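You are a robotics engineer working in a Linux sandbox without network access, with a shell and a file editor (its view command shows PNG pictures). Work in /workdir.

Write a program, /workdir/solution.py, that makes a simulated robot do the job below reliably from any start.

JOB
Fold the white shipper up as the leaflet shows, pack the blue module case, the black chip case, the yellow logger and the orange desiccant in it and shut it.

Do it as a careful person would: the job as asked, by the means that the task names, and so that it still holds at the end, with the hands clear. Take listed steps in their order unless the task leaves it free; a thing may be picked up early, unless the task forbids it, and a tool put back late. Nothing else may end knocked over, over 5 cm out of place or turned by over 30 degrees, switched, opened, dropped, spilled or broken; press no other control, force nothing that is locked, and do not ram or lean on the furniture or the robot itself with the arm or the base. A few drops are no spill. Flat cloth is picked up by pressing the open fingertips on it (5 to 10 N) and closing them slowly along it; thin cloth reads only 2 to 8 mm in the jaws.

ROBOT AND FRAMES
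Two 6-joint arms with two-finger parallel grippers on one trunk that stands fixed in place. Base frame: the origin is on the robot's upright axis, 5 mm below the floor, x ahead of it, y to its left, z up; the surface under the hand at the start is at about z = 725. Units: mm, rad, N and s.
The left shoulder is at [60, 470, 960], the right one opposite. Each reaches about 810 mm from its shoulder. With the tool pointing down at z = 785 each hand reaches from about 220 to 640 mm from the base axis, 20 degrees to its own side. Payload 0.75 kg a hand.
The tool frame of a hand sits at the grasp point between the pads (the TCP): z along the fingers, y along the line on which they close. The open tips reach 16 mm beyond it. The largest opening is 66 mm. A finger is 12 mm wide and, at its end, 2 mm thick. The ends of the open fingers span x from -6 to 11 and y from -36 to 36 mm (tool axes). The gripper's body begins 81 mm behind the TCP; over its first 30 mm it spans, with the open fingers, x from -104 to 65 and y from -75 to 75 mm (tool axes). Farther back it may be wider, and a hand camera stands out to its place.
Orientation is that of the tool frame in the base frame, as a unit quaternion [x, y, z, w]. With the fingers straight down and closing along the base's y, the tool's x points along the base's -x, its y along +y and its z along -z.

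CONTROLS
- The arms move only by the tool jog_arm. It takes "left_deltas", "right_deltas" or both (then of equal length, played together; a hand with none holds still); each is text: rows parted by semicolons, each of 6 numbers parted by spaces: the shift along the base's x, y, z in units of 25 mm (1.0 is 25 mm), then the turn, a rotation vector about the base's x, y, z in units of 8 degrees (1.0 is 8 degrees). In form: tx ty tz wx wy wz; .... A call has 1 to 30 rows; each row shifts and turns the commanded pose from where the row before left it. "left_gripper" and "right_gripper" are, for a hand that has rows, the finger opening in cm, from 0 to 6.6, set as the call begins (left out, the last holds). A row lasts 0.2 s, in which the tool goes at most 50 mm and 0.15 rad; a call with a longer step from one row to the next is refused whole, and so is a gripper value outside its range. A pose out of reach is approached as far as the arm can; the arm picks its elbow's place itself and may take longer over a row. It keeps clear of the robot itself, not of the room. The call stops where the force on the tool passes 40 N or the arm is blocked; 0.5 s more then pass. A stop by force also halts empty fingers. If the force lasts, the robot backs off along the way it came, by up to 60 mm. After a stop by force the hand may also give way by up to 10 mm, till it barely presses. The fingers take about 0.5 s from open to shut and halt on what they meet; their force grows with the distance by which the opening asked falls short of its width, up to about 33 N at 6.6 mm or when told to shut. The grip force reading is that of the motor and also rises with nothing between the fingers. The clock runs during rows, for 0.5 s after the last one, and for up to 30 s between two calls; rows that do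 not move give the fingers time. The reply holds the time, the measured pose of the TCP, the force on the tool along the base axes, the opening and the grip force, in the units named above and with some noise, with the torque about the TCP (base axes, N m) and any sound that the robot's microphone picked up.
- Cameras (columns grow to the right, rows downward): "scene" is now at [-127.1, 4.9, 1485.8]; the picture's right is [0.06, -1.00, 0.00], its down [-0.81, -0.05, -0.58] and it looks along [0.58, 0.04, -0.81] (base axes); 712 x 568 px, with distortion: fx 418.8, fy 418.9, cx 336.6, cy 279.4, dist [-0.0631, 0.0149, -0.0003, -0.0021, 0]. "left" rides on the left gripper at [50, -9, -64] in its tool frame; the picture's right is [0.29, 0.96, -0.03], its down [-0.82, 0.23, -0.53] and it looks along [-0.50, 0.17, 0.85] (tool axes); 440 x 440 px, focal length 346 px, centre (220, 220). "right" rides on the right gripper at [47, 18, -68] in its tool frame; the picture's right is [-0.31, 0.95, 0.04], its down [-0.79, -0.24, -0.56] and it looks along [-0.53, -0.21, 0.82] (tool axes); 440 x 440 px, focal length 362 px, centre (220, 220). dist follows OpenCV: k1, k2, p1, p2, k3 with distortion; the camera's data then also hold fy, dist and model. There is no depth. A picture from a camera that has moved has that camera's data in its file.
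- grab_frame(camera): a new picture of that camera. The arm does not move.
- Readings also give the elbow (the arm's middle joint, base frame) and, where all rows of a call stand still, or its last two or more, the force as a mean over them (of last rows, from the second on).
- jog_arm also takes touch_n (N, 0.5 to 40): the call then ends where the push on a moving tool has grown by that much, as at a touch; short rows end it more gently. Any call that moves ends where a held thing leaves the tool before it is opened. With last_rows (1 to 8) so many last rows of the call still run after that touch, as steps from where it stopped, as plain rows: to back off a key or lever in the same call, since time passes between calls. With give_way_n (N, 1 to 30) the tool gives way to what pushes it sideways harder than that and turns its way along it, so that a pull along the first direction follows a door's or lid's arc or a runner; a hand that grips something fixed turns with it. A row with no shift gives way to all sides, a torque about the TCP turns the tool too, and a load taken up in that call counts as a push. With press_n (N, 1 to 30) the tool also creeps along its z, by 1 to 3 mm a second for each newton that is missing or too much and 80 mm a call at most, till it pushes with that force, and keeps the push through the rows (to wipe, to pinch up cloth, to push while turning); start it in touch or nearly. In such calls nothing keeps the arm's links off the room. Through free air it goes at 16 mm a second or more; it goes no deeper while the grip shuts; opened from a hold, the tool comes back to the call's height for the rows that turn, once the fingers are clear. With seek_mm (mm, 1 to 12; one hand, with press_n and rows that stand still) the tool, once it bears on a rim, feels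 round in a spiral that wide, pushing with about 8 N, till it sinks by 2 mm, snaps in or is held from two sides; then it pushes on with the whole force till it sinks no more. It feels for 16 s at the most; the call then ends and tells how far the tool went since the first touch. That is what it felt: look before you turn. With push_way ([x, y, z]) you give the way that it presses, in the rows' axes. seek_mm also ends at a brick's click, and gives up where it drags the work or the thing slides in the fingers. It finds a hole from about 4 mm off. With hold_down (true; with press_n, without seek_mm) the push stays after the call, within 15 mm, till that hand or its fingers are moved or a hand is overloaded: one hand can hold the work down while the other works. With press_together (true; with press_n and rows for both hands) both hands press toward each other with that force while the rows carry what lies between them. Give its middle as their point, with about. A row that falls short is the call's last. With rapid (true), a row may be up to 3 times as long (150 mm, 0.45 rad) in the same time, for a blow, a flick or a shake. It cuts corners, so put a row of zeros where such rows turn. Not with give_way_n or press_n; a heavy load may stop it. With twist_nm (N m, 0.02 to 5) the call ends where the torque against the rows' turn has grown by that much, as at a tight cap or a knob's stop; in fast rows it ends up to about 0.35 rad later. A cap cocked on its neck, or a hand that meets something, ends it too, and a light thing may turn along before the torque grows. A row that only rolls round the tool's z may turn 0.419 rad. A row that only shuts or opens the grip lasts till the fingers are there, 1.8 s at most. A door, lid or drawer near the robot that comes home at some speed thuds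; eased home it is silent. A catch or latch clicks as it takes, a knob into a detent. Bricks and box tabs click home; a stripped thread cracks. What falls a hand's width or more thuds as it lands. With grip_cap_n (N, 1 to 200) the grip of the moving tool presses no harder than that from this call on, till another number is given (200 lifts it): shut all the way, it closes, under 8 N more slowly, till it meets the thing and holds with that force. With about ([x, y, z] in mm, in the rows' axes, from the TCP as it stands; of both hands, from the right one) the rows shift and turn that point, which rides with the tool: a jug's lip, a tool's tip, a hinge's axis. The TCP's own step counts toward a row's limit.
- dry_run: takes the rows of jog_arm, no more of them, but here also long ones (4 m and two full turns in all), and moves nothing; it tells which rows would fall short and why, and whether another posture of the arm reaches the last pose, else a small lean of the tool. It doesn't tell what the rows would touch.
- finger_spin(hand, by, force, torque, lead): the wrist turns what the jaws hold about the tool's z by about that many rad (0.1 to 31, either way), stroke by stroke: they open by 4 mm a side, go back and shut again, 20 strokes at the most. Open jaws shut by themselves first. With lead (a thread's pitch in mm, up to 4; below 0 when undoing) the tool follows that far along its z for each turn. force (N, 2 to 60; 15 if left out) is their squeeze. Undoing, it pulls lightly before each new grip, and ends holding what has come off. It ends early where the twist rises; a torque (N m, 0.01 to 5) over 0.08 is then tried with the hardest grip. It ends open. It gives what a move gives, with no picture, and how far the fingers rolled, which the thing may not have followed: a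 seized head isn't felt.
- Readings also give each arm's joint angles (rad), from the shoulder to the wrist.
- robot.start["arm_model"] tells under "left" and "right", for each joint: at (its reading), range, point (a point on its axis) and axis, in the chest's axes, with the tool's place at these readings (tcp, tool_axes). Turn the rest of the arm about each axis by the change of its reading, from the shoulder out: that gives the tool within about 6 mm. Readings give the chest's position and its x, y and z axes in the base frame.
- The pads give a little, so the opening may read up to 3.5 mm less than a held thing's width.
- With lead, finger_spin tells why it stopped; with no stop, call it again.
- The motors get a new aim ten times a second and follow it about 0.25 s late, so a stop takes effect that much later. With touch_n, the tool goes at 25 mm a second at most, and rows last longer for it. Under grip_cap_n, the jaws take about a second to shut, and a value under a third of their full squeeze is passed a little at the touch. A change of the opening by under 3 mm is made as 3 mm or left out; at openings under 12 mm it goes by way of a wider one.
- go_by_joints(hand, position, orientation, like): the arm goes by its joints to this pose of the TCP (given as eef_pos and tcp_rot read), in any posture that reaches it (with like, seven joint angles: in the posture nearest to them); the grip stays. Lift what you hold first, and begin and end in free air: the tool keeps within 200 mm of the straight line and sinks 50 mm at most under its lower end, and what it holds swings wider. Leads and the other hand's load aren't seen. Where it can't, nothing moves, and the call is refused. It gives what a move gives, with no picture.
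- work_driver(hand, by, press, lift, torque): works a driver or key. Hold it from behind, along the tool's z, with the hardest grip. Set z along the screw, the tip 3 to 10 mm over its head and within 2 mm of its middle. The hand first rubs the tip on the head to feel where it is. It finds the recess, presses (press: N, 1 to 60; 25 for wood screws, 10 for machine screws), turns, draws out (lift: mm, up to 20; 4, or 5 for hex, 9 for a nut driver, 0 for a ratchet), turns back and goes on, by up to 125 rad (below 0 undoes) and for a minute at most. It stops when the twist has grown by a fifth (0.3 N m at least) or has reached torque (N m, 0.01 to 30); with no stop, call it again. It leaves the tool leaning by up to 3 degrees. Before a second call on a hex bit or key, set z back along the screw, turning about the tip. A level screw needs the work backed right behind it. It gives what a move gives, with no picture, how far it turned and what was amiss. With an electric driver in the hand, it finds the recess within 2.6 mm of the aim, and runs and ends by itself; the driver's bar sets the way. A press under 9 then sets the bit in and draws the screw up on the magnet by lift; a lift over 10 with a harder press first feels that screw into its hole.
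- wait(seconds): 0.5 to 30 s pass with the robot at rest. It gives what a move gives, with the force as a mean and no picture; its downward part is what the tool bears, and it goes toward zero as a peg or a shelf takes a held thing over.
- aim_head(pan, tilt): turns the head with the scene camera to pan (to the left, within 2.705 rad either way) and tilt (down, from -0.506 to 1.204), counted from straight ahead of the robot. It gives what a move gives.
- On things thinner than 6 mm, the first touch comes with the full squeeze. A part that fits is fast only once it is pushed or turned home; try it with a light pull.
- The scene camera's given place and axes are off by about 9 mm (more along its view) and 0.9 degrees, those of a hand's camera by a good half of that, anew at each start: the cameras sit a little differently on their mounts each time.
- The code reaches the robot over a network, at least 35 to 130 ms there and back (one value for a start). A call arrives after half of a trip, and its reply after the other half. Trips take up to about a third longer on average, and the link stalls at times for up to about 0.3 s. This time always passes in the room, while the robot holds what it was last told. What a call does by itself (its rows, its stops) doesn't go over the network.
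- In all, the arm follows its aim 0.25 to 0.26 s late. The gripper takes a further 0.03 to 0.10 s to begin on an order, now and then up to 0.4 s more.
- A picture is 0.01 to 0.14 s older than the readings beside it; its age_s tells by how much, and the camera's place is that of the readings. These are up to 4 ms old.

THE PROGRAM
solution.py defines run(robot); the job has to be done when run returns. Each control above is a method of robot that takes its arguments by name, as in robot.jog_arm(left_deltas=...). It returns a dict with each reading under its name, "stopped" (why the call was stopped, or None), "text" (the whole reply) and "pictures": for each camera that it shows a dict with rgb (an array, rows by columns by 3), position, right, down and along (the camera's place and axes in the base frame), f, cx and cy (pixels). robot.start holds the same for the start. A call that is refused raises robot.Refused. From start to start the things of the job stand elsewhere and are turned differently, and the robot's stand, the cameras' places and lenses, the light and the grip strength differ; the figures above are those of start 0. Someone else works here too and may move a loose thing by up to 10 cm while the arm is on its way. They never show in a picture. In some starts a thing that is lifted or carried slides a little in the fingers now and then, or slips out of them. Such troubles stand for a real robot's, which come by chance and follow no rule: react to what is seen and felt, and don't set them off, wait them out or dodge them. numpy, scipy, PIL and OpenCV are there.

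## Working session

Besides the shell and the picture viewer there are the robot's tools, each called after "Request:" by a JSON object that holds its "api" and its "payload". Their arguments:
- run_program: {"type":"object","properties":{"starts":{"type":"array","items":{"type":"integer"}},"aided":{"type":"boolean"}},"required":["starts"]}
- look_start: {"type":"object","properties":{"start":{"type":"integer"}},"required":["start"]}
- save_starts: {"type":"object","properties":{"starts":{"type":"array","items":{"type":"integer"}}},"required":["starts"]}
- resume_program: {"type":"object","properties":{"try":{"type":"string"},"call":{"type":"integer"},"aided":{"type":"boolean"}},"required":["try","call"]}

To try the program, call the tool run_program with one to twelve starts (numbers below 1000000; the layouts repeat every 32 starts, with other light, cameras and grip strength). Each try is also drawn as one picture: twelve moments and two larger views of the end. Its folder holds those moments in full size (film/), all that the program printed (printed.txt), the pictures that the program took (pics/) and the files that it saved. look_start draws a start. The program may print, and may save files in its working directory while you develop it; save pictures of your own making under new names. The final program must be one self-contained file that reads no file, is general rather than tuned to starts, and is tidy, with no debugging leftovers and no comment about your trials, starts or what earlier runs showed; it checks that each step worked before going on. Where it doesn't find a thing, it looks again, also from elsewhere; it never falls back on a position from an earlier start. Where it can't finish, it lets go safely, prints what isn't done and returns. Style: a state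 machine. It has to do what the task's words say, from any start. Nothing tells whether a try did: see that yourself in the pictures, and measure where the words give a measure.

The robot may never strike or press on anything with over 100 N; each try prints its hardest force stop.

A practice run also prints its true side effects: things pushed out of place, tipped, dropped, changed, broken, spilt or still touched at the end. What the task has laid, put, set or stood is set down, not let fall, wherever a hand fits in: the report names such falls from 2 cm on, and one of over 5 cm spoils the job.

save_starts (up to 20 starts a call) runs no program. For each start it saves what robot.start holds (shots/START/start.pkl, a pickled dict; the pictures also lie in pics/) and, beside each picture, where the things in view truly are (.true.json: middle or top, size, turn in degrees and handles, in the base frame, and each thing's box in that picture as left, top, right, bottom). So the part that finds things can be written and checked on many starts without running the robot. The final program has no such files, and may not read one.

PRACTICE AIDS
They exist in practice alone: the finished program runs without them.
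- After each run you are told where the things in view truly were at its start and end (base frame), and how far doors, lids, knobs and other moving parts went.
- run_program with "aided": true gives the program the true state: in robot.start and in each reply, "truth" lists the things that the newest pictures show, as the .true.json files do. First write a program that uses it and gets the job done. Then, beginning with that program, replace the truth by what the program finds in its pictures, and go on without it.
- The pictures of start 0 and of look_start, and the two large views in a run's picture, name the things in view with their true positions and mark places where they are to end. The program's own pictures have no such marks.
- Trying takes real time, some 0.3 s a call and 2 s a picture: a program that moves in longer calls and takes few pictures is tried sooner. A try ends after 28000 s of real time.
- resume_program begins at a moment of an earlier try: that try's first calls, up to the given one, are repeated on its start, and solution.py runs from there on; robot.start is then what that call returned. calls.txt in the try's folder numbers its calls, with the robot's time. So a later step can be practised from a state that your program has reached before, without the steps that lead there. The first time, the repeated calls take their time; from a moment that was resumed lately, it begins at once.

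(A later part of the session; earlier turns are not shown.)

```bash
cd /workdir; cat src/7_job.py
```

```text
# ---------------------------------------------------------------- the job

SIDES = [end + ' side' for end in ENDS]
LOCKED = {'front wall': 90, 'wall top': 90, 'inner wall': 90, 'far front ear': 90, 'near front ear': 90,
          'far side': 90, 'near side': 90}


STEPS = {'sides': 'the sides are not folded up', 'ears': 'the ears are not folded in',
         'front_wall': 'the front wall is not raised', 'lock': 'the front wall is not locked',
         'wings': 'the wings and the flap are not folded', 'back_wall': 'the back wall is not raised',
         'pack': 'not all four items are packed', 'shut': 'the shipper is not shut'}
MOST_SETBACKS = 5


class Job(Skills):
    """The state machine. Each state does what is still missing of its step and names the next state."""

    def __init__(self, robot):
        super().__init__(robot)
        self.state, self.undone, self.setbacks = 'survey', list(STEPS), 0
        self.place = self.slots = None

    def advance(self):
        try:
            self.state = getattr(self, self.state)()
        except Setback as setback:
            print(f'{self.state}: {setback}')
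            self.setbacks += 1
            self.state = 'recover' if self.setbacks <= MOST_SETBACKS else 'give_up'

    def step_done(self):
        self.undone, self.setbacks = self.undone[1:], 0
        if self.undone:
            return 'clear' if self.misplacement() > 2.2 else self.undone[0]

    def recover(self):
        self.rig.let_go()
        if self.box is None:
            return 'survey'
        self.look()
        return 'clear'

    def give_up(self):
        with suppress(Setback):
            self.rig.let_go()
        print('Not done: ' + '; '.join(STEPS[step] for step in self.undone) + '.')

    def misplacement(self):
        frame = self.box.frame
        return max(norm((frame - self.place)[:3, 3]) / 7, norm(turn_between(frame, self.place)) / 0.04)

    def is_packed(self, item):
        return np.all(np.abs(apply(inv(self.box.frame), item.place)[:2]) < (82, 64))

    def survey(self):
        """Finds the blank, and learns from its outline where the hands and the cameras truly are."""
        rig, sights, fingers = self.rig, [], {}
        rig.call('aim_head', pan=0, tilt=0.93)
        for arm in rig.arms.values():
            arm.sync()
        rig.park()
        scene = rig.scene()
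        frame = find_blank(scene)
        if frame is None:
            raise Setback('the blank is not in view')
        for name, arm in rig.arms.items():
            for tip in viewpoints(arm, frame, 12):
                arm.travel(tip)
                view = arm.view(slack=5)
                sights.append(Sight(name, arm.q, view, find_camera(view, frame)))
            rig.park(arm)
            fingers[name] = find_fingers([sight.view for sight in sights if sight.name == name], arm.mount)
        mounts = {name: arm.mount for name, arm in rig.arms.items()}
        sights = [sight for sight in sights if sight.camera is not None]
        flaws, head, frame, agreeing = calibrate(scene, sights, mounts, fingers, frame)
        if agreeing < 17:
            raise Setback('the pictures of the blank do not agree')
        for name, arm in rig.arms.items():
            arm.flaws = flaws[name]
        rig.head, self.box = head, Shipper(frame)
        self.back, self.front = list(rig.arms.values())[::int(self.box.sense)]
        self.place = easiest((self.ease_at(place), place) for place in
                             (self.box.square_at(x, y) for x in range(408, 441, 4) for y in (-57, -47, -67)))
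        return 'clear'

    def ease_at(self, place):
        """How well the hands take the tightest poses of the folding with the shipper at a place."""
        box = Shipper(place)
        return min(self.front.ease(Crease(box, 'near side', -20, 37, -90).at_edge(0, 6),
                                   Crease(box, 'far side', -20, 37, -90).at_edge(0, 6),
                                   box.at([0, 170, 9], 40, -90, -90)),
                   self.back.ease(Crease(box, 'near wing', 220, 30, 90).at_edge(0, 6),
                                  box.at([-56, -95, 58], 60, 104, 194), box.at([0, 25, 9], 40, 90, 90)))

    def clear(self):
        """Moves the items out of the way of the shipper and the hands."""
        frames = [self.box.frame] + line(self.box.frame, self.place, 20, 0.08)
        zones = [(frame, (162, -205, 350)) for frame in frames] + [(self.place, (180, -220, 378))]

        def in_the_way(points):
            places = [(apply(inv(frame), points), limits) for frame, limits in zones]
            return any(np.any((abs(p[:, 0]) < x) & (low < p[:, 1]) & (p[:, 1] < high)) for p, (x, low, high) in places)

        if self.undone[0] in ('pack', 'shut'):
            return 'square'
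        for _ in range(8):
            scene = self.find_items()
            name = next((name for name, item in self.items.items()
                         if in_the_way(item_cloud(item)) and not self.is_packed(item)), None)
            if name is None:
                return 'square'
            side = np.sign(self.items[name].place[1] - self.box.frame[1, 3])
            spots = [spot for spot in corners(range(330, 571, 30), side * np.arange(340, 551, 30), [self.box.floor])
                     if not in_the_way(spot + corners([-70, 70], [-70, 70], [0])) and is_bare(scene, spot, 62)]
            if not spots:
                raise Setback(f'there is no room for the {name}')
            spot = min(spots, key=lambda spot: norm(spot[:2] - [420, 420 * side]))
            self.transfer(name, [item_pose(spot, yaw) for yaw in (0, -30, 30)])
        raise Setback('the items keep getting in the way')

    def side_lifts(self, name):
        """The ways in which one hand can raise a side while the other pins the shipper, with their ease."""
        def room(y, lean):
            return y - 106 * cos(lean) + 110 * sin(lean)

        for arm, holder in itertools.permutations((self.front, self.back)):
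            azimuth = self.azimuth(arm)
            sign = np.sign(azimuth)
            pins = {(y, lean): holder.ease(*[self.pin_pose(holder, -sign * y, lean, z) for z in (0, 85)])
                    for y in (25, 50, 72) for lean in (40, 28, 16)}
            for along, lean in itertools.product((20, 45, 65), (37, 25, 12, 0)):
                crease = Crease(self.box, name, sign * along, lean, azimuth)
                ease = arm.ease(*lift_poses(crease))
                for (y, slant), pin_ease in pins.items():
                    if room(along, lean) + room(y, slant) > 12:
                        yield min(ease, pin_ease), (arm, crease, (holder, -sign * y, slant))

    def side_grip(self, goal, least):
        """The hand, and its place on one of the sides, for taking the shipper to a goal."""
        sides = {name: 1 if self.box.folds[name] >= 24 else max(ease for ease, _ in self.side_lifts(name))
                 for name in sorted(SIDES, key=lambda name: -self.box.folds[name])}

        def options():
            for name, along, lean, arm in itertools.product(sides, (55, 30, 0, -30, -55), (10, 0, 20, -10, 30),
                                                            (self.back, self.front)):
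                azimuth = self.azimuth(arm)
                crease = Crease(self.box, name, along * np.sign(azimuth), lean, azimuth)
                held = inv(self.box.frame) @ crease.at(8, 32)
                poses = [between(self.box.frame, goal, t) @ held for t in (0, 0.5, 1)]
                yield min(sides[name], arm.ease(*poses, crease.at(20, 80), crease.at(20, 5))), (arm, crease)
        return easiest(options(), least)

    def square(self):
        """Slides the shipper to where both hands reach all of it."""
        for lenience in (1, 1, 1, 1.2, 1.5, 2):
            self.rig.rest()
            self.look()
            if self.misplacement() < lenience:
                return self.undone[0]
            for share, least in ((1, 0.2), (0.5, 0.2), (0.25, 0.1), (0.25, -0.3)):
                with suppress(Setback):
                    goal = between(self.box.frame, self.place, share)
                    arm, crease = self.side_grip(goal, least)
                    break
            else:
                raise Setback('no hand reaches the shipper')
            if self.box.folds[crease.name] < 24:
                lifter, edge, pin = easiest(self.side_lifts(crease.name))
                self.hold(*pin)
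                self.start_folds(lifter, [edge], least=24)
                self.rig.rest()
            self.drag(arm, crease, goal)
        raise Setback('the shipper does not come to lie square')

    def set_folds(self, arm, aims, fold):
        """Folds each crease past its aim, and farther if it springs back by too much."""
        most = {name: aim / 0.6 for name, aim in aims.items()}
        for attempt in range(4):
            short = [name for name, aim in aims.items() if self.box.folds[name] < aim - 4 - attempt]
            if not short:
                return
            for name in short * (attempt < 3):
                most[name] += min(12, (aims[name] - self.box.folds[name]) / 0.6) * (attempt > 0)
                fold(name, most[name])
            self.rig.rest(arm)
            self.look()
        raise Setback(' and '.join(short) + ' will not stay folded')

    def side_crease(self, name):
        return Crease(self.box, name, -20, 37, -90)

    def sides(self):
        self.hold(self.back, 25)
        self.start_folds(self.front, [self.side_crease(name) for name in SIDES])

        def fold(name, most):
            self.bend(self.front, self.side_crease(name), most)
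            self.box.expect({ear: min(0, 135 - most) for ear in hanging_on([name])[1:]})
        self.set_folds(self.front, dict.fromkeys(SIDES, 90), fold)
        return self.step_done()

    def ears(self):
        if not self.back.push.any():
            self.hold(self.back, 25)
        self.set_folds(self.front, {end + ' front ear': 81 for end in ENDS},
                       lambda name, most: self.swing_ear(self.front, name, most, 33))
        self.rig.rest()
        self.hold(self.front, -25, lean=22, force=16)
        self.set_folds(self.back, {end + ' back ear': 91 for end in ENDS},
                       lambda name, most: self.swing_ear(self.back, name, most, 42))
        self.rig.rest()
        return self.step_done()

    def front_wall(self):
        """Raises the front wall against the ears and gives its top a first roll."""
        arm, box = self.front, self.box
        crease = Crease(box, 'front wall', 0, 0, 180)

        def at(u, z):
            return crease.at(u, z, -25, -15)

        self.hold(self.back, 35)
        self.start_folds(arm, [crease], most=55, least=9)
        u, z = on_inner_wall(box.folds['front wall'], box.folds['wall top'] + box.folds['inner wall'])
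        arm.travel(at(max(u + 24, 114 - z), z + 50), grip=30)
        arm.land(at(112, 5))
        box.expect({'front wall': 52, 'wall top': 18, 'inner wall': 32})
        sweep = [(wall, 12 + wall / 4) for wall in range(0, 91, 5)] + [(90, roll) for roll in range(35, 101, 5)]
        arm.play(line(arm.aim, at(94, 5), 4) + [at(*on_inner_wall(*angles)) for angles in sweep])
        self.rig.wait(8)
        arm.play([at(*on_inner_wall(*angles)) for angles in ramp((90, 100), (45, 50), 7)])
        arm.rise(50)
        self.rig.rest(arm)
        self.look()
        if box.folds['front wall'] < 35:
            raise Setback('the front wall does not come up')
        return self.step_done()

    def lock(self):
        """Rolls the inner wall over the ears, and squeezes and presses it until its tabs click home."""
        box, front, back = self.box, self.front, self.back
        crease = Crease(box, 'front wall', 38, -7, 180)

        def inner(width, *places):
            return [crease.at(u, z, 0, width / 2 + 1) for u, z in places]

        def ridge(y, z):
            return box.at([-56, y, z], 60, 104, 194)

        if not back.push.any():
            self.hold(back, 35)
        front.travel(*inner(56, (50, 125)), grip=56)
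        box.expect(LOCKED)
        front.go(*inner(56, (50, 72)))
        front.go(*inner(56, (30, 72), (10, 80), (-12, 78), (-32, 66), (-37, 56)), step=5)
        back.rise(80)
        back.go(ridge(-10, 110), ridge(-95, 82))
        back.land(ridge(-95, 57))
        back.press(box.way(0, 7, -22))
        front.go(*inner(56, (-37, 45), (-33, 36)), step=3, push=down(5))
        for width, u, z in ((38, -28, 28), (26, -20, 22), (16, -13, 19)):
            front.go(*inner(width, (u, z)), step=6, grip=width, cap=14)
        self.rig.wait(DWELL)
        back.stay(push=down(2))
        front.go(*inner(10, (-8, 21)), grip=0, push=down(0), cap=FULL_GRIP)
        if front.width > 11.5:
            raise Setback('the inner wall does not go down')
        back.press(box.way(0, 7, -24))
        depth = 50 - crease.place(front.tip)[1]
        for roll in (10, 0, 12, 0, 14, 0, 14):
            if self.rig.clicks < 2:
                width = (10 + depth * sin(max(0, roll - 5))) / cos(roll)
                front.go(crease.at(-8.5, 50 - (depth + 10 * sin(roll)) / cos(roll), roll, width / 2),
                         push=down(12), cap=FULL_GRIP if roll else 12)
        front.stay(push=down(0))
        front.stay(2, grip=40, cap=FULL_GRIP)
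        self.rig.wait(DWELL)
        front.rise(70)
        self.rig.rest(front)
        self.rig.rest()
        if self.rig.clicks < 2:
            raise Setback('the tabs did not click home')
        box.loose = {}
        return self.step_done()

    def wings(self):
        aims = {'far wing': 87, 'near wing': 87, 'flap': 65}
        self.hold(self.front, 170)
        creases = {name: Crease(self.box, name, *((0, 0, 180) if name == 'flap' else (220, 30, 90))) for name in aims}
        self.start_folds(self.back, creases.values())
        self.set_folds(self.back, aims, lambda name, most: self.bend(self.back, creases[name], most))
        self.rig.rest()
        return self.step_done()

    def fork(self, wall, lid, lean, y=278):
        """The open back hand with its lower fingertip on the outside of the lid."""
        return self.box.at(on_lid(y, wall, lid), lean, 90, 180, -OPEN / 2)

    def raise_lid(self):
        """Gets a fingertip under the lid and stands the back wall up. Gives the poses on the way."""
        wall, lid = self.box.folds['back wall'], self.box.folds['lid']
        start = (max(5, wall + 0.77 * lid - 5), 1, np.interp(wall, (5, 30), (55, 60)))
        way = [self.fork(*start, 370), self.fork(*start)]
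        self.back.travel(shift(z=70) @ way[0], grip=OPEN)
        self.back.land(way[0])
        middle = (max(40, start[0]), 10, 60)
        way = line(*way, 15) + [self.fork(*a) for a in ramp(start, middle, 3) + ramp(middle, (90, 15, 43), 2.5)]
        self.box.expect({'back wall': 35, 'lid': 2})
        self.back.play(way)
        return [self.fork(*start, 370)] + way

    def back_wall(self):
        arm, box = self.back, self.box

        def flap(angle, y=328, x=None):
            poses = panel_poses({'back wall': 0.8 * angle, 'lid': 0.2 * angle, 'flap': box.folds['flap']})
            place = [along if x is None else x, y, CARD / 2]
            return box.put(poses['flap'] @ pose([[-1, 0, 0], [0, 0, -1], [0, -1, 0]], place))

        self.hold_ridge()
        self.look()
        if box.folds['back wall'] + box.folds['lid'] < 8:
            along = easiest((arm.ease(flap(0, 390, x), flap(57, x=x), flap(30, 380, x)), x) for x in (0, -25, -50))
            arm.travel(flap(0, 390), grip=30)
            arm.land(flap(0))
            arm.stay(grip=0, cap=12)
            box.expect({'back wall': 6, 'lid': 6})
            arm.play([flap(angle) for angle in range(0, 58, 3)])
            self.rig.wait(4)
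            arm.play([flap(angle) for angle in range(55, 29, -5)])
            arm.stay(grip=50)
            arm.go(flap(30, 380), cap=FULL_GRIP)
            self.rig.park(arm)
            self.look()
        self.raise_lid()
        self.rig.wait(4)
        arm.play([self.fork(*a) for a in ramp((90, 15, 43), (40, 10, 60), 3) + ramp((40, 10, 60), (20, 1, 58), 3)])
        arm.go(self.fork(20, 1, 58, 380))
        self.rig.obstacles = box.cloud()
        self.rig.park()
        self.look()
        if box.folds['back wall'] < 18:
            raise Setback('the back wall does not come up')
        self.place = box.square_at(392, 0)
        return self.step_done()

    def plan_slots(self):
        """Two rows along the shipper, with each far place filled by the hand on its own side."""
        row = np.sign(self.items[BLUE].place[1]) * self.box.sense
        far = 1 if self.items[BLACK].place[1] * self.items[BLUE].place[1] < 0 else -1
        return {BLUE: (30, 33 * row), ORANGE: (-58, 29 * row), BLACK: (46 * far, -29 * row), YELLOW: (-38 * far, -33 * row)}

    def pack(self):
        for _ in range(7):
            self.find_items()
            self.look()
            self.slots = self.slots or self.plan_slots()
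            name = next((name for name in self.slots if not self.is_packed(self.items[name])), None)
            if name is None:
                return self.step_done()
            yaw = deg(np.arctan2(self.box.frame[1, 0], self.box.frame[0, 0]))
            self.transfer(name, [item_pose(apply(self.box.frame, [*self.slots[name], CARD]), yaw)])
        raise Setback('the items do not stay in the shipper')

    def shut(self):
        """Brings the lid down, tucks the flap in against the other hand and presses the lid home."""
        box, front, back = self.box, self.front, self.back

        def straddle(lid, y=88.5, z=None):
            behind = np.array([0, y, z or 38 - 0.6 * (lid - 64)])
            above = on_lid(brentq(lambda s: norm(on_lid(s, 90, lid) - behind) - OPEN, 140, 230), 90, lid)
            lean = deg(np.arctan2(above[2] - behind[2], behind[1] - above[1]))
            return box.at((above + behind) / 2, lean, 90, 180)

        def tuck(lid, flap):
            return box.at(on_lid(323.5, 90, lid, flap) - [0, 1, 0], 24, -90, 180, -25)

        self.hold_ridge()
        self.look()
        self.raise_lid()
        back.play([self.fork(*a) for a in ramp((90, 15, 43), (90, 50, 35), 3) + ramp((90, 50, 35), (90, 64, 35), 2)])
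        back.go(self.fork(90, 64, 35, 200), self.fork(90, 64, 26, 195), straddle(64, 88, 66), straddle(64, 106, 58),
                straddle(64, 106), straddle(64), step=6)
        front.stay(2, push=down(0))
        front.go(*[box.at([0, y, z], 64, -90, 180) for y, z in ((-74, 59), (-125, 64))])
        front.go(box.at([0, -115, 110], 24, -90, 180, -25), tuck(64, 45), grip=50)
        box.expect({'back wall': 89, 'lid': 92})
        box.folds.update({'flap': 86, 'far wing': 90, 'near wing': 90})
        self.rig.play(Move(front, [tuck(64, flap) for flap in range(50, 116, 5)], push=box.way(0, 7, -2)),
                      Move(back, [back.aim], push=box.way(0, -7, 0)))
        self.rig.play(Move(front, [tuck(lid, 180 - lid) for lid in range(65, 82, 2)]),
                      Move(back, [straddle(lid) for lid in range(65, 82, 2)]))
        self.rig.play(Move(front, [front.aim], push=down(0)),
                      Move(back, [straddle(lid) for lid in range(82, 93, 2)], push=down(8)))
        front.go(*[shift(*box.way(0, y, z)) @ front.aim for y, z in ((-20, 15), (-90, 30))])
        self.rig.wait(15)
        back.stay(4, push=down(0))
        back.go(shift(*box.way(0, 20, 60)) @ back.aim, step=4)
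        self.rig.obstacles = box.cloud()
        self.rig.park()
        self.rig.wait(5)
        self.look()
        if box.folds['back wall'] + box.folds['lid'] < 174:
            raise Setback('the lid does not stay down')
        return self.step_done()


def run(robot):
    job = Job(robot)
    while job.state:
        job.advance()
```

```bash
cd /workdir; cat src/2_model.py; cat harness.py; cat ed.py
```

```text
# ---------------------------------------------------------------- the shipper
# Its frame lies on the table under the middle of the bottom, with y toward the lid and x away
# from the robot. Where the lid lies to the right the frame is a mirror image and the hands swap.

TABLE, CARD = 722.0, 3.0
Panel = namedtuple('Panel', 'parent hinge out outline')


def make_panels():
    """Each panel's parent, a point of its crease, the azimuth in which it lies and its outline."""
    def whole(half):
        return np.array(half + [(-x, y) for x, y in half[::-1]], float)

    panels = {
        'bottom': Panel(None, (0, 0), 0, whole([(101.5, -86.6), (101.5, 86.5)])),
        'front wall': Panel('bottom', (0, -86.6), -90, whole([(103, -135.6), (103, -86.6)])),
        'wall top': Panel('front wall', (0, -135.6), -90, whole([(99, -142.5), (99, -135.6)])),
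        'inner wall': Panel('wall top', (0, -142.5), -90, whole([(96, -190.2), (99, -142.5)])),
        'back wall': Panel('bottom', (0, 86.5), 90, whole([(101, 86.5), (101, 135.7)])),
        'lid': Panel('back wall', (0, 135.7), 90, whole([(97, 135.7), (97, 298.5)])),
        'flap': Panel('lid', (0, 298.5), 90, whole([(92.2, 298.5), (80.7, 338.9)]))}
    for end, s in (('far', 1), ('near', -1)):
        side = end + ' side'
        for name, parent, hinge, out, outline in (
                ('side', 'bottom', (101.5, 0), 90 - 90 * s,
                 [(101.5, -83.2), (150.4, -83.2), (150.4, 83.2), (101.5, 83.2)]),
                ('front ear', side, (0, -83.2), -90,
                 [(104.7, -83.2), (104.7, -143.7), (138.7, -143.7), (148.5, -124), (148.5, -83.2)]),
                ('back ear', side, (0, 83.2), 90,
                 [(148.5, 83.2), (148.5, 119), (138.5, 138.7), (104.7, 138.7), (104.7, 83.2)]),
                ('wing', 'lid', (97, 0), 90 - 90 * s,
                 [(97, 138), (108.1, 143.9), (120.3, 155.2), (130.3, 170.5), (138, 186.4),
                  (138.2, 275.4), (97, 291.8)]),
                ('tab', 'inner wall', (0, -190.2), -90,
                 [(40, -193.2), (72, -193.2), (73, -190.2), (39, -190.2)])):
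            panels[f'{end} {name}'] = Panel(parent, (s * hinge[0], hinge[1]), out,
                                            (np.array(outline) * [s, 1])[::s])
    return panels


PANELS = make_panels()
NAMES = list(PANELS)


def hanging_on(creases):
    """The panels that move with any of these creases."""
    moving = []
    for name, p in PANELS.items():
        if name in creases or p.parent in moving:
            moving.append(name)
    return moving


def panel_poses(folds):
    """Where each panel is, for the given angles of the creases."""
    poses = {None: np.eye(4)}
    for name, p in PANELS.items():
        poses[name] = poses[p.parent]
        if folds.get(name):
            axes = rz(rad(p.out)) @ ry(-rad(folds[name])) @ rz(-rad(p.out))
            hinge = np.r_[p.hinge, CARD / 2]
            poses[name] = poses[name] @ pose(axes, hinge - axes @ hinge)
    return poses


def within(outline, points):
    """Which points lie in a convex, anticlockwise outline."""
    along = np.roll(outline, -1, 0) - outline
    outward = np.c_[along[:, 1], -along[:, 0]]
    return (points[..., :2] @ outward.T <= (outline * outward).sum(1)).all(-1)


def make_rim(spacing=5):
    """Points along the panels' borders: panel number, place, outward normal, whether it is a cut."""
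    rows = []
    for k, p in enumerate(PANELS.values()):
        for a, b in zip(p.outline, np.roll(p.outline, -1, 0)):
            n, t = int(norm(b - a) / spacing), unit(b - a)
            rows += [(k, np.r_[a + (b - a) * i / n, CARD / 2], (t[1], -t[0], 0)) for i in range(1, n)]
    panel, place, normal = map(np.array, zip(*rows))
    cut = ~np.any([within(p.outline, place + normal) for p in PANELS.values()], 0)
    return panel, place, normal, cut


RIM = make_rim()


def folded(folds, panel, points, weight=1):
    """Points (or, with weight 0, directions) of the flat blank as they lie in the folded one."""
    poses = panel_poses(folds)
    stack = np.array([poses[name] for name in NAMES])[panel]
    return np.einsum('nij,nj->ni', stack[:, :3, :3], points) + weight * stack[:, :3, 3]


def first_card(folds, eye, points):
    """How far beyond each point a ray from the eye first meets card."""
    poses, nearest = panel_poses(folds), np.full(points.shape[:-1], np.inf)
    for name, p in PANELS.items():
        start = apply(inv(poses[name]), eye)
        rays = (points - eye) @ poses[name][:3, :3]
        t = (CARD / 2 - start[2]) / (rays[..., 2] + 1e-9)
        hit = (t > 0) & within(p.outline, start + t[..., None] * rays)
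        nearest = np.where(hit, np.minimum(nearest, t), nearest)
    return (nearest - 1) * norm(points - eye, axis=-1)


Edges = namedtuple('Edges', 'place across step breadth panel flat', defaults=(None, None))


def shipper_edges(folds, eye, focal, only):
    """The borders that show from an eye: steps from card to table, or dark cuts before card."""
    chosen = np.isin(RIM[0], [NAMES.index(name) for name in only])
    panel, flat, normal, cut = (column[chosen] for column in RIM)
    place, normal = folded(folds, panel, flat), folded(folds, panel, normal, 0)
    up = folded(folds, panel, flat * 0 + [0, 0, 1], 0)
    sight = unit(eye - place)
    pixel = norm(eye - place, axis=1) / focal
    facing, tilt = (normal * sight).sum(1), (up * sight).sum(1)
    across = unit(normal * np.abs(tilt)[:, None] - up * (facing * np.sign(tilt))[:, None])
    wide = 2 + 2 * pixel[:, None]
    here, inner, near, outer = first_card(folds, eye, np.array(
        [place, place - wide * across, place + 2 * across, place + (1 + wide) * across]))
    lit = (up[:, 2] * np.sign(tilt) > 0.4) | (tilt > 0.3)
    dark = cut & (facing > 0.3) & (place[:, 2] > 6) & (np.isfinite(inner + near + outer) | ~lit)
    step = np.isfinite(inner) & np.isinf(near) & np.isinf(outer) & lit & ~dark
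    keep = (here > -3) & (step | dark)
    flat[:, 2] += step * np.sign(tilt) * CARD / 2
    breadth = np.where(step, 1, 1.3 + facing * CARD / 2 / pixel)
    return Edges(*(column[keep] for column in (folded(folds, panel, flat), across, step, breadth, panel, flat)))


def finger_edges(eye):
    """The outline of the open fingertips as the hand's own camera sees it."""
    borders = np.array([[(14, 45.3, -25), (9.05, 34, 0)], [(9.05, 33, 0), (-1, 33, 0)],
                        [(-1, 33, 0), (-7.7, 34.7, -20)]])
    place, across = [], []
    for s in (1, -1):
        for a, b in borders * [1, s, 1]:
            place.append(np.linspace(a, b, 8)[1:-1])
            across.append(s * unit(np.cross(b - a, place[-1] - eye)))
    return Edges(np.vstack(place), np.vstack(across), np.ones(36, bool), np.ones(36))


class Shipper:
    """Where the shipper lies, how far each crease is folded and which ones have to be measured anew."""

    def __init__(self, frame):
        self.frame, self.folds, self.loose = frame, dict.fromkeys(NAMES, 0), {}
        self.sense, self.floor = np.sign(np.linalg.det(frame)), frame[2, 3]

    def expect(self, folds):
        """Notes that creases may now stand anywhere between where they were and the angles given."""
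        for name, angle in folds.items():
            ends = [end + margin for end in (self.folds[name], angle) for margin in (-15, 15)]
            ends += self.loose.get(name, ())
            self.folds[name], self.loose[name] = angle, (max(min(ends), -60 if 'ear' in name else -2), max(ends))

    def at(self, place, lean, toward, heading, aside=0):
        """A hand's pose in the base frame, set off along its jaws from the place given."""
        return self.put(tool(place, lean, toward, heading) @ shift(y=aside))

    def put(self, local):
        return self.frame @ local @ np.diag([1, self.sense, 1, 1])

    def way(self, *vector):
        return self.frame[:3, :3] @ vector

    def square_at(self, x, y):
        return pose(np.diag([1, self.sense, 1]), [x, y * self.sense, self.floor])

    def cloud(self):
        return apply(self.frame, folded(self.folds, *RIM[:2]))


class Crease:
    """Poses of a hand whose jaws lie across a crease on the table; u runs outward from the crease."""

    def __init__(self, box, name, along, lean, heading):
        panel = PANELS[name]
        self.box, self.name, self.out = box, name, rz(rad(panel.out))[:, 0]
        self.axis = np.cross(self.out, [0, 0, 1])
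        self.point = np.r_[panel.hinge, 0] + along * np.abs(self.axis)
        self.axes = tool(0, lean, heading, heading)[:3, :3]
        self.length, self.joints = ((panel.outline - panel.hinge) @ self.out[:2]).max(), [name]
        if name == 'front wall':
            self.length, self.joints = 103.6, [name, 'inner wall']
        self.corner = max(9 * sin(lean), -sin(lean))

    def at(self, u, z, roll=0, outward=0):
        rolled = turn(rad(roll) * self.axis)
        place = self.point + u * self.out + [0, 0, z] + outward * rolled @ self.out
        return self.box.put(pose(rolled @ self.axes, place))

    def slope(self):
        """How steeply the edge stands at least. From the head, 30 degrees can look like 55."""
        angle = sum(self.box.folds[name] / k for k, name in enumerate(self.joints, 1))
        return angle if angle > 70 else min(angle, 30)

    def at_edge(self, angle, gap=0):
        """The open hand with the lowest corner of its outer fingertip at the panel's edge."""
        return self.at(self.length * cos(angle) + gap, self.length * sin(angle) + self.corner, -6, -OPEN / 2)

    def place(self, tip):
        local = apply(inv(self.box.frame), tip[:3, 3]) - self.point
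        return local @ self.out, local[2]


def on_lid(y, wall, lid, flap=None):
    """A point on the middle line of the outer face of the lid or, with a third angle, of its flap."""
    poses = panel_poses({'back wall': wall, 'lid': lid, 'flap': flap})
    return apply(poses['lid' if flap is None else 'flap'], [0, y, 0])


def on_inner_wall(wall, roll):
    """The place (u, z) from the front crease of a point on the outer face of the inner wall."""
    poses = panel_poses({'front wall': wall, 'wall top': roll / 2, 'inner wall': roll / 2})
    _, y, z = apply(poses['inner wall'], [0, -178.5, 0])
    return -86.6 - y, z

"""dev harness: logs estimates against the truth, pickles the state before each step"""
import sys,prog,pickle,traceback,time,os
from prog import *
np.set_printoptions(precision=1,suppress=True,linewidth=170)
ORDER=['survey','clear','square','sides','ears','front_wall','lock','wings','back_wall','square','pack','shut']
ab=lambda n:''.join(w[0] for w in n.split())
class Spy:
    def __init__(s,robot,n):
        s.r=robot;s.start=robot.start;s.Refused=robot.Refused;s.n=n;s.tr={};s.now={};s.clock=0;s.log=[];s.job=None;s.out=open('out.txt','w');s.pics=0;s.peek=()
    def say(s,*a): print(*a,file=s.out,flush=True)
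    def __getattr__(s,k):
        def f(**kw):
            try: r=getattr(s.r,k)(**kw)
            except s.Refused as e: s.say('  REFUSED',str(e)[:150]);raise
            s.n+=1;s.clock=r.get('clock',s.clock)
            if k=='grab_frame':
                s.now={t['name'].replace('white shipper','').strip():t for t in r.get('truth') or []};s.tr.update(s.now);s.pics+=1
            else:
                x=[l for l in r['text'].split('\n') if not l.startswith(('left_','right_','chest','head','clock','stops so')) and 'joints allow' not in l]
                if x: s.say('  !!',s.n,str(x)[:170])
                for a in s.job.rig.arms.values():
                    if a.name+'_deltas' in kw: s.log.append(dict(n=s.n,h=a.name,asked=backward(a.name,a.command@TIP),target=a.target,q=np.delete(r[a.name+'_joint angles'],2),drift=a.drift,push=a.push,F=r[a.name+'_ft_force'],w=r[a.name+'_gripper_width'],rows=kw[a.name+'_deltas'].count(';')+1,flaws=a.flaws,B=s.job.box and s.job.box.frame,where=[(f.name,f.lineno) for f in traceback.extract_stack() if f.filename.endswith('prog.py')]))
            if k=='jog_arm' and s.peek and any(f.name in s.peek for f in traceback.extract_stack()[-6:]):
                h=s.peek[0];h={'F':s.job.front.name,'K':s.job.back.name}.get(h,h);g=s.grab_frame(camera=h);a=g['pictures'][h]['rgb']
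                cv2.imwrite(f'p{s.n:03d}k.png',a[::-1,::-1,::-1] if h!='scene' else a[130:430,200:500,::-1]);s.say('  pk',s.n,*['%.0f'%s.now[tname(n,s.job.box.sense)]['now'] if tname(n,s.job.box.sense) in s.now else '-' for n in s.peek if n in NAMES])
            return r
        return f
def tname(n,sense):
    n=n.replace('far','right' if sense>0 else 'left').replace('near','left' if sense>0 else 'right').replace('wing','lid wing')
    return 'lid flap' if n=='flap' else n
def watch(spy):
    look,fi=Skills.look,prog.find_item
    def look2(j):
        loose=[n for n in NAMES if n in j.box.loose];before=pickle.loads(pickle.dumps(j.box));sc=j.rig.scene;V=[];j.rig.scene=lambda:V.append(sc()) or V[-1];share=0
        try: return look(j)
        finally:
            del j.rig.scene;b=j.box;v=V[-1];share=np.divide(*v.support(inv(v.camera)@b.frame,b.folds));t=spy.now.get('');T={n:spy.now[tname(n,b.sense)]['now'] for n in NAMES if tname(n,b.sense) in spy.now}
            if t and not hasattr(j,'bias'): j.bias=b.frame[:2,3]-t['centre'][:2]
            u=v.pixels(apply(inv(v.camera)@b.frame,[0,50,30])).astype(int);cv2.imwrite(f'p{spy.n:03d}.png',v.rgb[max(0,u[1]-110):u[1]+100,max(0,u[0]-150):u[0]+150,::-1])
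            pickle.dump((v,before,T,t,getattr(j,'bias',0)),open(f'look{spy.n:03d}.pkl','wb'))
            e=b.frame[:2,3]-t['centre'][:2]-j.bias if t else np.zeros(2);show=[n for n in NAMES if n in loose or abs(T.get(n,b.folds[n])-b.folds[n])>8]
            if loose or norm(e)>4 or share<.78: spy.say('  look',spy.n,*['%.2f'%share]*int(share<.85),*([e] if norm(e)>4 else []),*[f"{ab(n)}={b.folds[n]:.0f}"+(f"/{T[n]:.0f}" if n in T else '') for n in show])
    def fi2(v,name,floor,mid,span,scale):
        it=fi(v,name,floor,mid,span,scale);t=spy.now.get(name)
        if scale<1:
            cv2.imwrite(f'p{spy.n:03d}h.png',v.rgb[::-1,::-1,::-1]);pickle.dump((v,name,floor,mid,span,scale,t),open(f'item{spy.n:03d}.pkl','wb'))
        if it is None or scale<1 and t and (norm(it.place[:2]-t['centre'][:2])>6 or np.abs(it.size-t['size'][:2]).max()>6): spy.say('  item',spy.n,name[:5],*([None] if it is None else [it.place[:2].round()]+(['err',it.place[:2]-t['centre'][:2],round((it.yaw-t['yaw']+90)%180-90),it.size-t['size'][:2]] if t else [it.size])))
        return it
    Skills.look,prog.find_item=look2,fi2
def make(src=None,last=None,tries=1,then=None,peek=()):
    """src='run/state' to resume; last=state before which to stop"""
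    def run(robot):
        j,n=pickle.load(open(f'/workdir/runs/{src}.pkl','rb')) if src else (None,0)
        spy=Spy(robot,n);watch(spy);spy.peek=peek
        if j is None: j=Job(spy)
        spy.job=j;j.rig.robot=spy;left=[tries]
        for a in j.rig.arms.values():
            q=a.q
            if a.name+'_joint angles' in robot.start: a.read(robot.start)
            if np.abs(q-a.q).max()>.02: spy.say('resync',a.name);a.target=a.q;a.sync()
        def told(text):
            tb=sys.exc_info()[2];left[0]-=1
            spy.say('  SETBACK',spy.n,text.partition(': ')[2][:100],[(f.name,f.lineno) for f in traceback.extract_tb(tb)][1:4])
            for c in ('scene','left','right'): cv2.imwrite(f'p{spy.n:03d}x{c[0]}.png',j.rig.picture(c)['rgb'][...,::-1])
        prog.print=told
        try:
            while left[0]>0:
                j.rig.robot=None;pickle.dump((j,spy.n),open(f'{spy.n}.pkl','wb'));j.rig.robot=spy;spy.say(spy.n,j.state)
                if j.state in (None,last): then and then(j,spy);break
                j.advance()
        except Exception: spy.say(traceback.format_exc()[-500:])
        pickle.dump(spy.log,open('log.pkl','wb'))
    return run
def sub(f,*pairs):
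    p='/workdir/src/'+[x for x in __import__('os').listdir('/workdir/src') if x.startswith(str(f))][0] if isinstance(f,int) else f
    s=open(p).read()
    for a,b in zip(pairs[::2],pairs[1::2]):
        if isinstance(a,tuple):
            assert s.count(a[0])==1,(s.count(a[0]),a[0]);i=s.index(a[0]);k=s.index(a[1],i+1) if a[1] else len(s);s=s[:i]+b+s[k:]
        else:
            assert s.count(a)==1,(s.count(a),a);s=s.replace(a,b)
    open(p,'w').write(s)
```

```bash
cd /workdir; cat ex.py | tail -70; diff <(sed -n '/def lift/,/def bend/p' good_prog.py) <(sed -n '/def lift/,/def bend/p' src/6_skills.py); sed -n '/def pinch/,/def bend/p' src_pinch/6_skills.py
```

```text
from harness import *
def trial(j,spy,arm,crease,Ns,Fy=0,high=.8,roll=-6,H=8.5):
    box=j.box;K=j.back if arm is j.front else j.front;name=crease.name;pin=K.push
    L=crease.length;inward=-box.way(*crease.out);side=box.way(*np.abs(crease.axis));o=[]
    at=lambda u,z: crease.at(u,z+crease.corner,roll,-33)
    P=lambda: max(crease.place(arm.tip@shift(9,s*arm.width/2,0)) for s in(1,-1))
    def play(path,N,up,fy=0): j.rig.play(Move(arm,path,push=N*inward-down(up)+fy*side),Move(K,[K.aim],push=pin-min(9,.5*N)*inward))
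    def ang(): arm.view();return spy.now.get(tname(name,box.sense),{}).get('now',-9)
    arm.travel(at(L+5,30),grip=66);arm.land(at(L+5,0));arm.stay(3,push=down(7));z0=P()[1]
    play([arm.aim]*5,6,-3);play([at(L,z0)]*3,3,0);z=z0
    for _ in range(8):
        if P()[1]-z0>high-.2: break
        z+=.6;play([at(L,z)],1,0)
    play([at(L,z)]*3,Ns[0],0);h=P()[1]-z0;a0=ang();z+=H;play(line(arm.aim,at(L-1,z),2),Ns[0],2,Fy)
    for N in Ns:
        z+=.7*np.clip(z0+h+H-P()[1],-3,3);play([at(L-1,z)]*2,N,4-.17*N,Fy);a=ang();o.append('%g:%.1f(%.1f %.1f)'%(N,a,P()[0]-L,P()[1]-z0-L*sin(a)))
        if a<2 or a>15: break
    play([arm.aim]*2,0,0);arm.rise(25);spy.say(' ',ab(name),'Fy',Fy,'h%.1f a%.1f'%(h,a0),*o)
def a(j,spy):
  j.hold(j.back,25);c=j.side_crease('far side');D=(12,10,8,7,6,5,4,3)
  for k in (dict(Ns=D),dict(Ns=D,Fy=3),dict(Ns=D,Fy=-3),dict(Ns=(12,15,17,19,21))): trial(j,spy,j.front,c,**k)
1,105d0
< def lift_poses(crease):
<     return [shift(z=70) @ crease.at_edge(0, 6), crease.at_edge(0, 6), crease.at_edge(70), shift(z=40) @ crease.at_edge(70)]
< 
< 
< def item_pose(place, yaw):
<     return pose(rz(rad(yaw)), place)
< 
< 
< def item_cloud(item):
<     spans = [np.linspace(-size / 2, size / 2, 7) for size in item.size]
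<     return apply(item_pose(item.place, item.yaw), corners(*spans, [ITEM_HEIGHT]))
< 
< 
< def over(grasp):
<     """The pose before a grasp from which the hand's camera sees the whole item."""
<     return grasp @ shift(25, 0, -125)
< 
< 
< def plan_transfer(arms, item, goals, obstacles):
<     """The arm and its poses for taking an item across its width and setting it down at one of the goals."""
<     def best(arm, places, grip, approach):
<         poses = [place @ pose(rz(half), 0) @ grip for place in places for half in (0, np.pi)]
<         scores = [arm.ease(tip, approach(tip)) for tip in poses]
<         scores = [ease if ease < -0.5 else min(ease, 0.7 + hand_gap(tip, item.size[1] + 8, obstacles) / 10)
<                   - 0.03 * norm(turn_between(arm.aim, tip)) for ease, tip in zip(scores, poses)]
<         return max(scores), poses[np.argmax(scores)]
< 
<     turns = [pose(rz(rad(a)), 0) for a in (range(0, 180, 30) if item.name == ORANGE else [item.yaw])]
<     options = []
<     for arm, lean, roll in itertools.product(arms, range(-20, 41, 10), (0, -7, 7, -14, 14)):
<         height = 4 + 6 * cos(lean) + 5.5 * sin(abs(lean)) + item.size[1] / 2 * sin(abs(roll))
<         grip = tool([0, 0, height], lean, 0, 0) @ nudge([0, 0, 0, rad(roll), 0, 0]) @ shift(-3.5, 0, 6)
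<         ease, pick = best(arm, [shift(*item.place) @ t for t in turns], grip, over)
<         cost = abs(lean) / 80 + abs(roll) / 25
<         if ease - cost > max([-1.2] + [option[0] for option in options]):
<             other, drop = best(arm, goals, grip, lambda tip: shift(z=70) @ tip)
<             if min(ease, other) > -0.3:
<                 options.append((min(ease, other) - cost, arm, pick, drop))
<     if not options:
<         raise Setback(f'no hand reaches the {item.name}')
<     return max(options, key=lambda option: option[0])[1:]
< 
< 
< # ---------------------------------------------------------------- skills
< 
< ENDS = {'far': 1, 'near': -1}
< DWELL = 10
< 
< 
< def down(force):
<     return np.array([0, 0, -float(force)])
< 
< 
< class Skills:
<     """What the hands can do with the shipper and the items. `front` and `back` are the hands at its two ends."""
< 
<     def __init__(self, robot):
<         self.rig = Rig(robot)
<         self.box = self.front = self.back = None
<         self.items = {}
< 
<     def azimuth(self, arm):
<         return 90 if arm is self.back else -90
< 
<     def look(self):
<         """Measures where the shipper lies and how far the creases that were worked on are folded."""
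<         box, view, results = self.box, self.rig.scene(), []
<         raised = {name: (angle - 14, angle + 15) for name, angle in box.folds.items() if angle} | box.loose
<         steady = [name for name in NAMES if name not in hanging_on(box.loose)]
<         for span, only, loose in ((None, steady, box.loose), (None, NAMES, box.loose), ((140, 140), NAMES, box.loose),
<                                   ((28, 28), steady, raised)):
<             frame = search_shipper(view, box.frame, box.folds, span, only=only)
<             results.append(measure_shipper(view, frame, box.folds, loose))
<             if results[-1][0] > 0.8:
<                 break
<         share, frame, folds = max(results, key=lambda result: result[0])
<         if share < 0.6:
<             raise Setback('the shipper does not look as it should')
<         moved = norm(frame[:3, 3] - box.frame[:3, 3])
<         box.frame, box.folds, box.loose = frame, folds, {}
<         self.rig.obstacles = box.cloud()
<         return moved
< 
<     def hover(self, arm, where, grip):
<         """Goes to a pose over the shipper, and makes sure that this still lies there."""
<         arm.travel(where(), grip=grip, cap=FULL_GRIP)
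<         if self.look() > 20:
<             raise Setback('the shipper has moved')
< 
<     def pin_pose(self, arm, y, lean, z=0):
<         return self.box.at([0, y, CARD + 9 * sin(lean) + z], lean, self.azimuth(arm), self.azimuth(arm))
< 
<     def hold(self, arm, y, lean=40, force=22):
<         """Pins the shipper to the table with the shut fingers."""
<         self.hover(arm, lambda: self.pin_pose(arm, y, lean, 85), 0)
<         arm.land(self.pin_pose(arm, y, lean))
<         arm.press(down(force))
<         self.look()
< 
<     def hold_ridge(self):
<         """Presses the top of the front wall down from outside, which also pins the shipper."""
<         self.hover(self.front, lambda: self.box.at([0, -72, 95], 64, -90, 180), 0)
<         self.front.land(self.box.at([0, -72, 53], 64, -90, 180))
<         self.front.press(down(22))
< 
112c7
<             return (cos(angle) + 0.3 * sin(angle)) * inward + down(force * (sin(angle) - 0.3 * cos(angle)))
---
>             return (cos(angle) + 0.4 * sin(angle)) * inward + down(force * (sin(angle) - 0.4 * cos(angle)))
118,123c13,18
<         self.box.expect({crease.name: 0.48 * most})
<         self.rig.play(Move(arm, line(arm.aim, felt @ crease.at_edge(0), 0.8), push=inward + down(3)),
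<                       Move(holder, [holder.aim], push=pinning - 0.6 * inward))
<         for start, end in ((0, 2), (2, 30), (30, most)):
<             angles = ramp(start, end, 150 / crease.length)
<             arm.play([felt @ crease.at_edge(angle) for angle in angles], push=push(end) * (0.8 if end > 30 else 1))
---
>         self.box.expect(dict.fromkeys(crease.joints, 0.48 * most / len(crease.joints)))
>         self.rig.play(Move(arm, line(arm.aim, felt @ crease.at_edge(0), 1.5), push=inward + down(11)),
>                       Move(holder, [holder.aim], push=pinning - inward / 2))
>         arm.stay(6, push=inward + down(2))
>         for start, end in ((0, 12), (12, 35), (35, most)):
>             arm.play([felt @ crease.at_edge(angle) for angle in ramp(start, end, 130 / crease.length)], push=push(end))
129,130c24,25
<         for force in (17, 20, 15, 22, None):
<             flat = [crease for crease in creases if self.box.folds[crease.name] < least]
---
>         for force in (9, 11, 7, 13, None):
>             flat = [crease for crease in creases if crease.slope() < least]
136c31
<                 self.lift(arm, crease, most, force * min(1, 50 / crease.length))
---
>                 self.lift(arm, crease, most, force * min(1, 75 / crease.length))
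    def pinch(self, arm, crease, inset, tilt):
        """Raises a panel: one fingertip presses inside the crease, the other squeezes the edge and rolls it up."""
        start, inward = self.box.folds[crease.name], -self.box.way(*crease.out)
        reach, height = crease.length * cos(start), crease.length * sin(start)
        self.hover(arm, lambda: crease.at(-inset, 75, tilt, OPEN / 2), OPEN)
        arm.land(crease.at(-inset, CARD, tilt, OPEN / 2))
        press = down(18 + 5 * inward @ unit((shoulder(arm.name) - arm.aim[:3, 3]) * [1, 1, 0]))
        arm.stay(4, push=press)
        self.box.expect({crease.name: start + 17})
        for _ in range(3):
            u = crease.place(arm.tip)[0] - arm.width / 2
            arm.play([crease.at(u, CARD, tilt, width / 2) for width in np.linspace(arm.width - 2, reach - u, 3)],
                     grip=reach - u - 3, cap=24, push=press + 2 * inward)
            u = crease.place(arm.tip)[0] - arm.width / 2
            if u + arm.width < reach + 2:
                break
            tilt += 0.7
            arm.play([crease.at(u, CARD, tilt, arm.width / 2)])
        inset, rolls = arm.width - reach, np.array(ramp(tilt, 0, 0.6) + ramp(0, 35, 2.5))
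        widths = inset * cos(rolls) + np.sqrt(crease.length ** 2 - (height + inset * sin(rolls)) ** 2)
        arm.play([crease.at(u, CARD, roll, width / 2) for roll, width in zip(rolls, widths)],
                 grip=widths[-1] - 4, cap=7)
        arm.stay(push=down(6))
        arm.play([shift(z=2) @ arm.aim], push=down(0), grip=arm.width + 5, cap=12)
        arm.go(crease.at(u, 30, 20, OPEN / 2), grip=OPEN if start > 8 else None)
        arm.go(crease.at(u, 80, 0, OPEN / 2), grip=OPEN, cap=FULL_GRIP)

    def start_fold(self, arm, crease, least=12):
        """Pinches a panel until it stands at an angle."""
        inset = min(16, OPEN - crease.length - 5.5)
        for more, tilt in ((0, -2.2), (0, -1.7), (2, -2.8), (2, -1.3), (0, -3.3)):
            if self.box.folds[crease.name] < least:
                self.pinch(arm, crease, inset + more, tilt)
                self.rig.rest(arm)
                self.look()
        if self.box.folds[crease.name] < least:
            raise Setback(f'the {crease.name} does not come up')

    def bend(self, arm, crease, most, dwell=DWELL):
```

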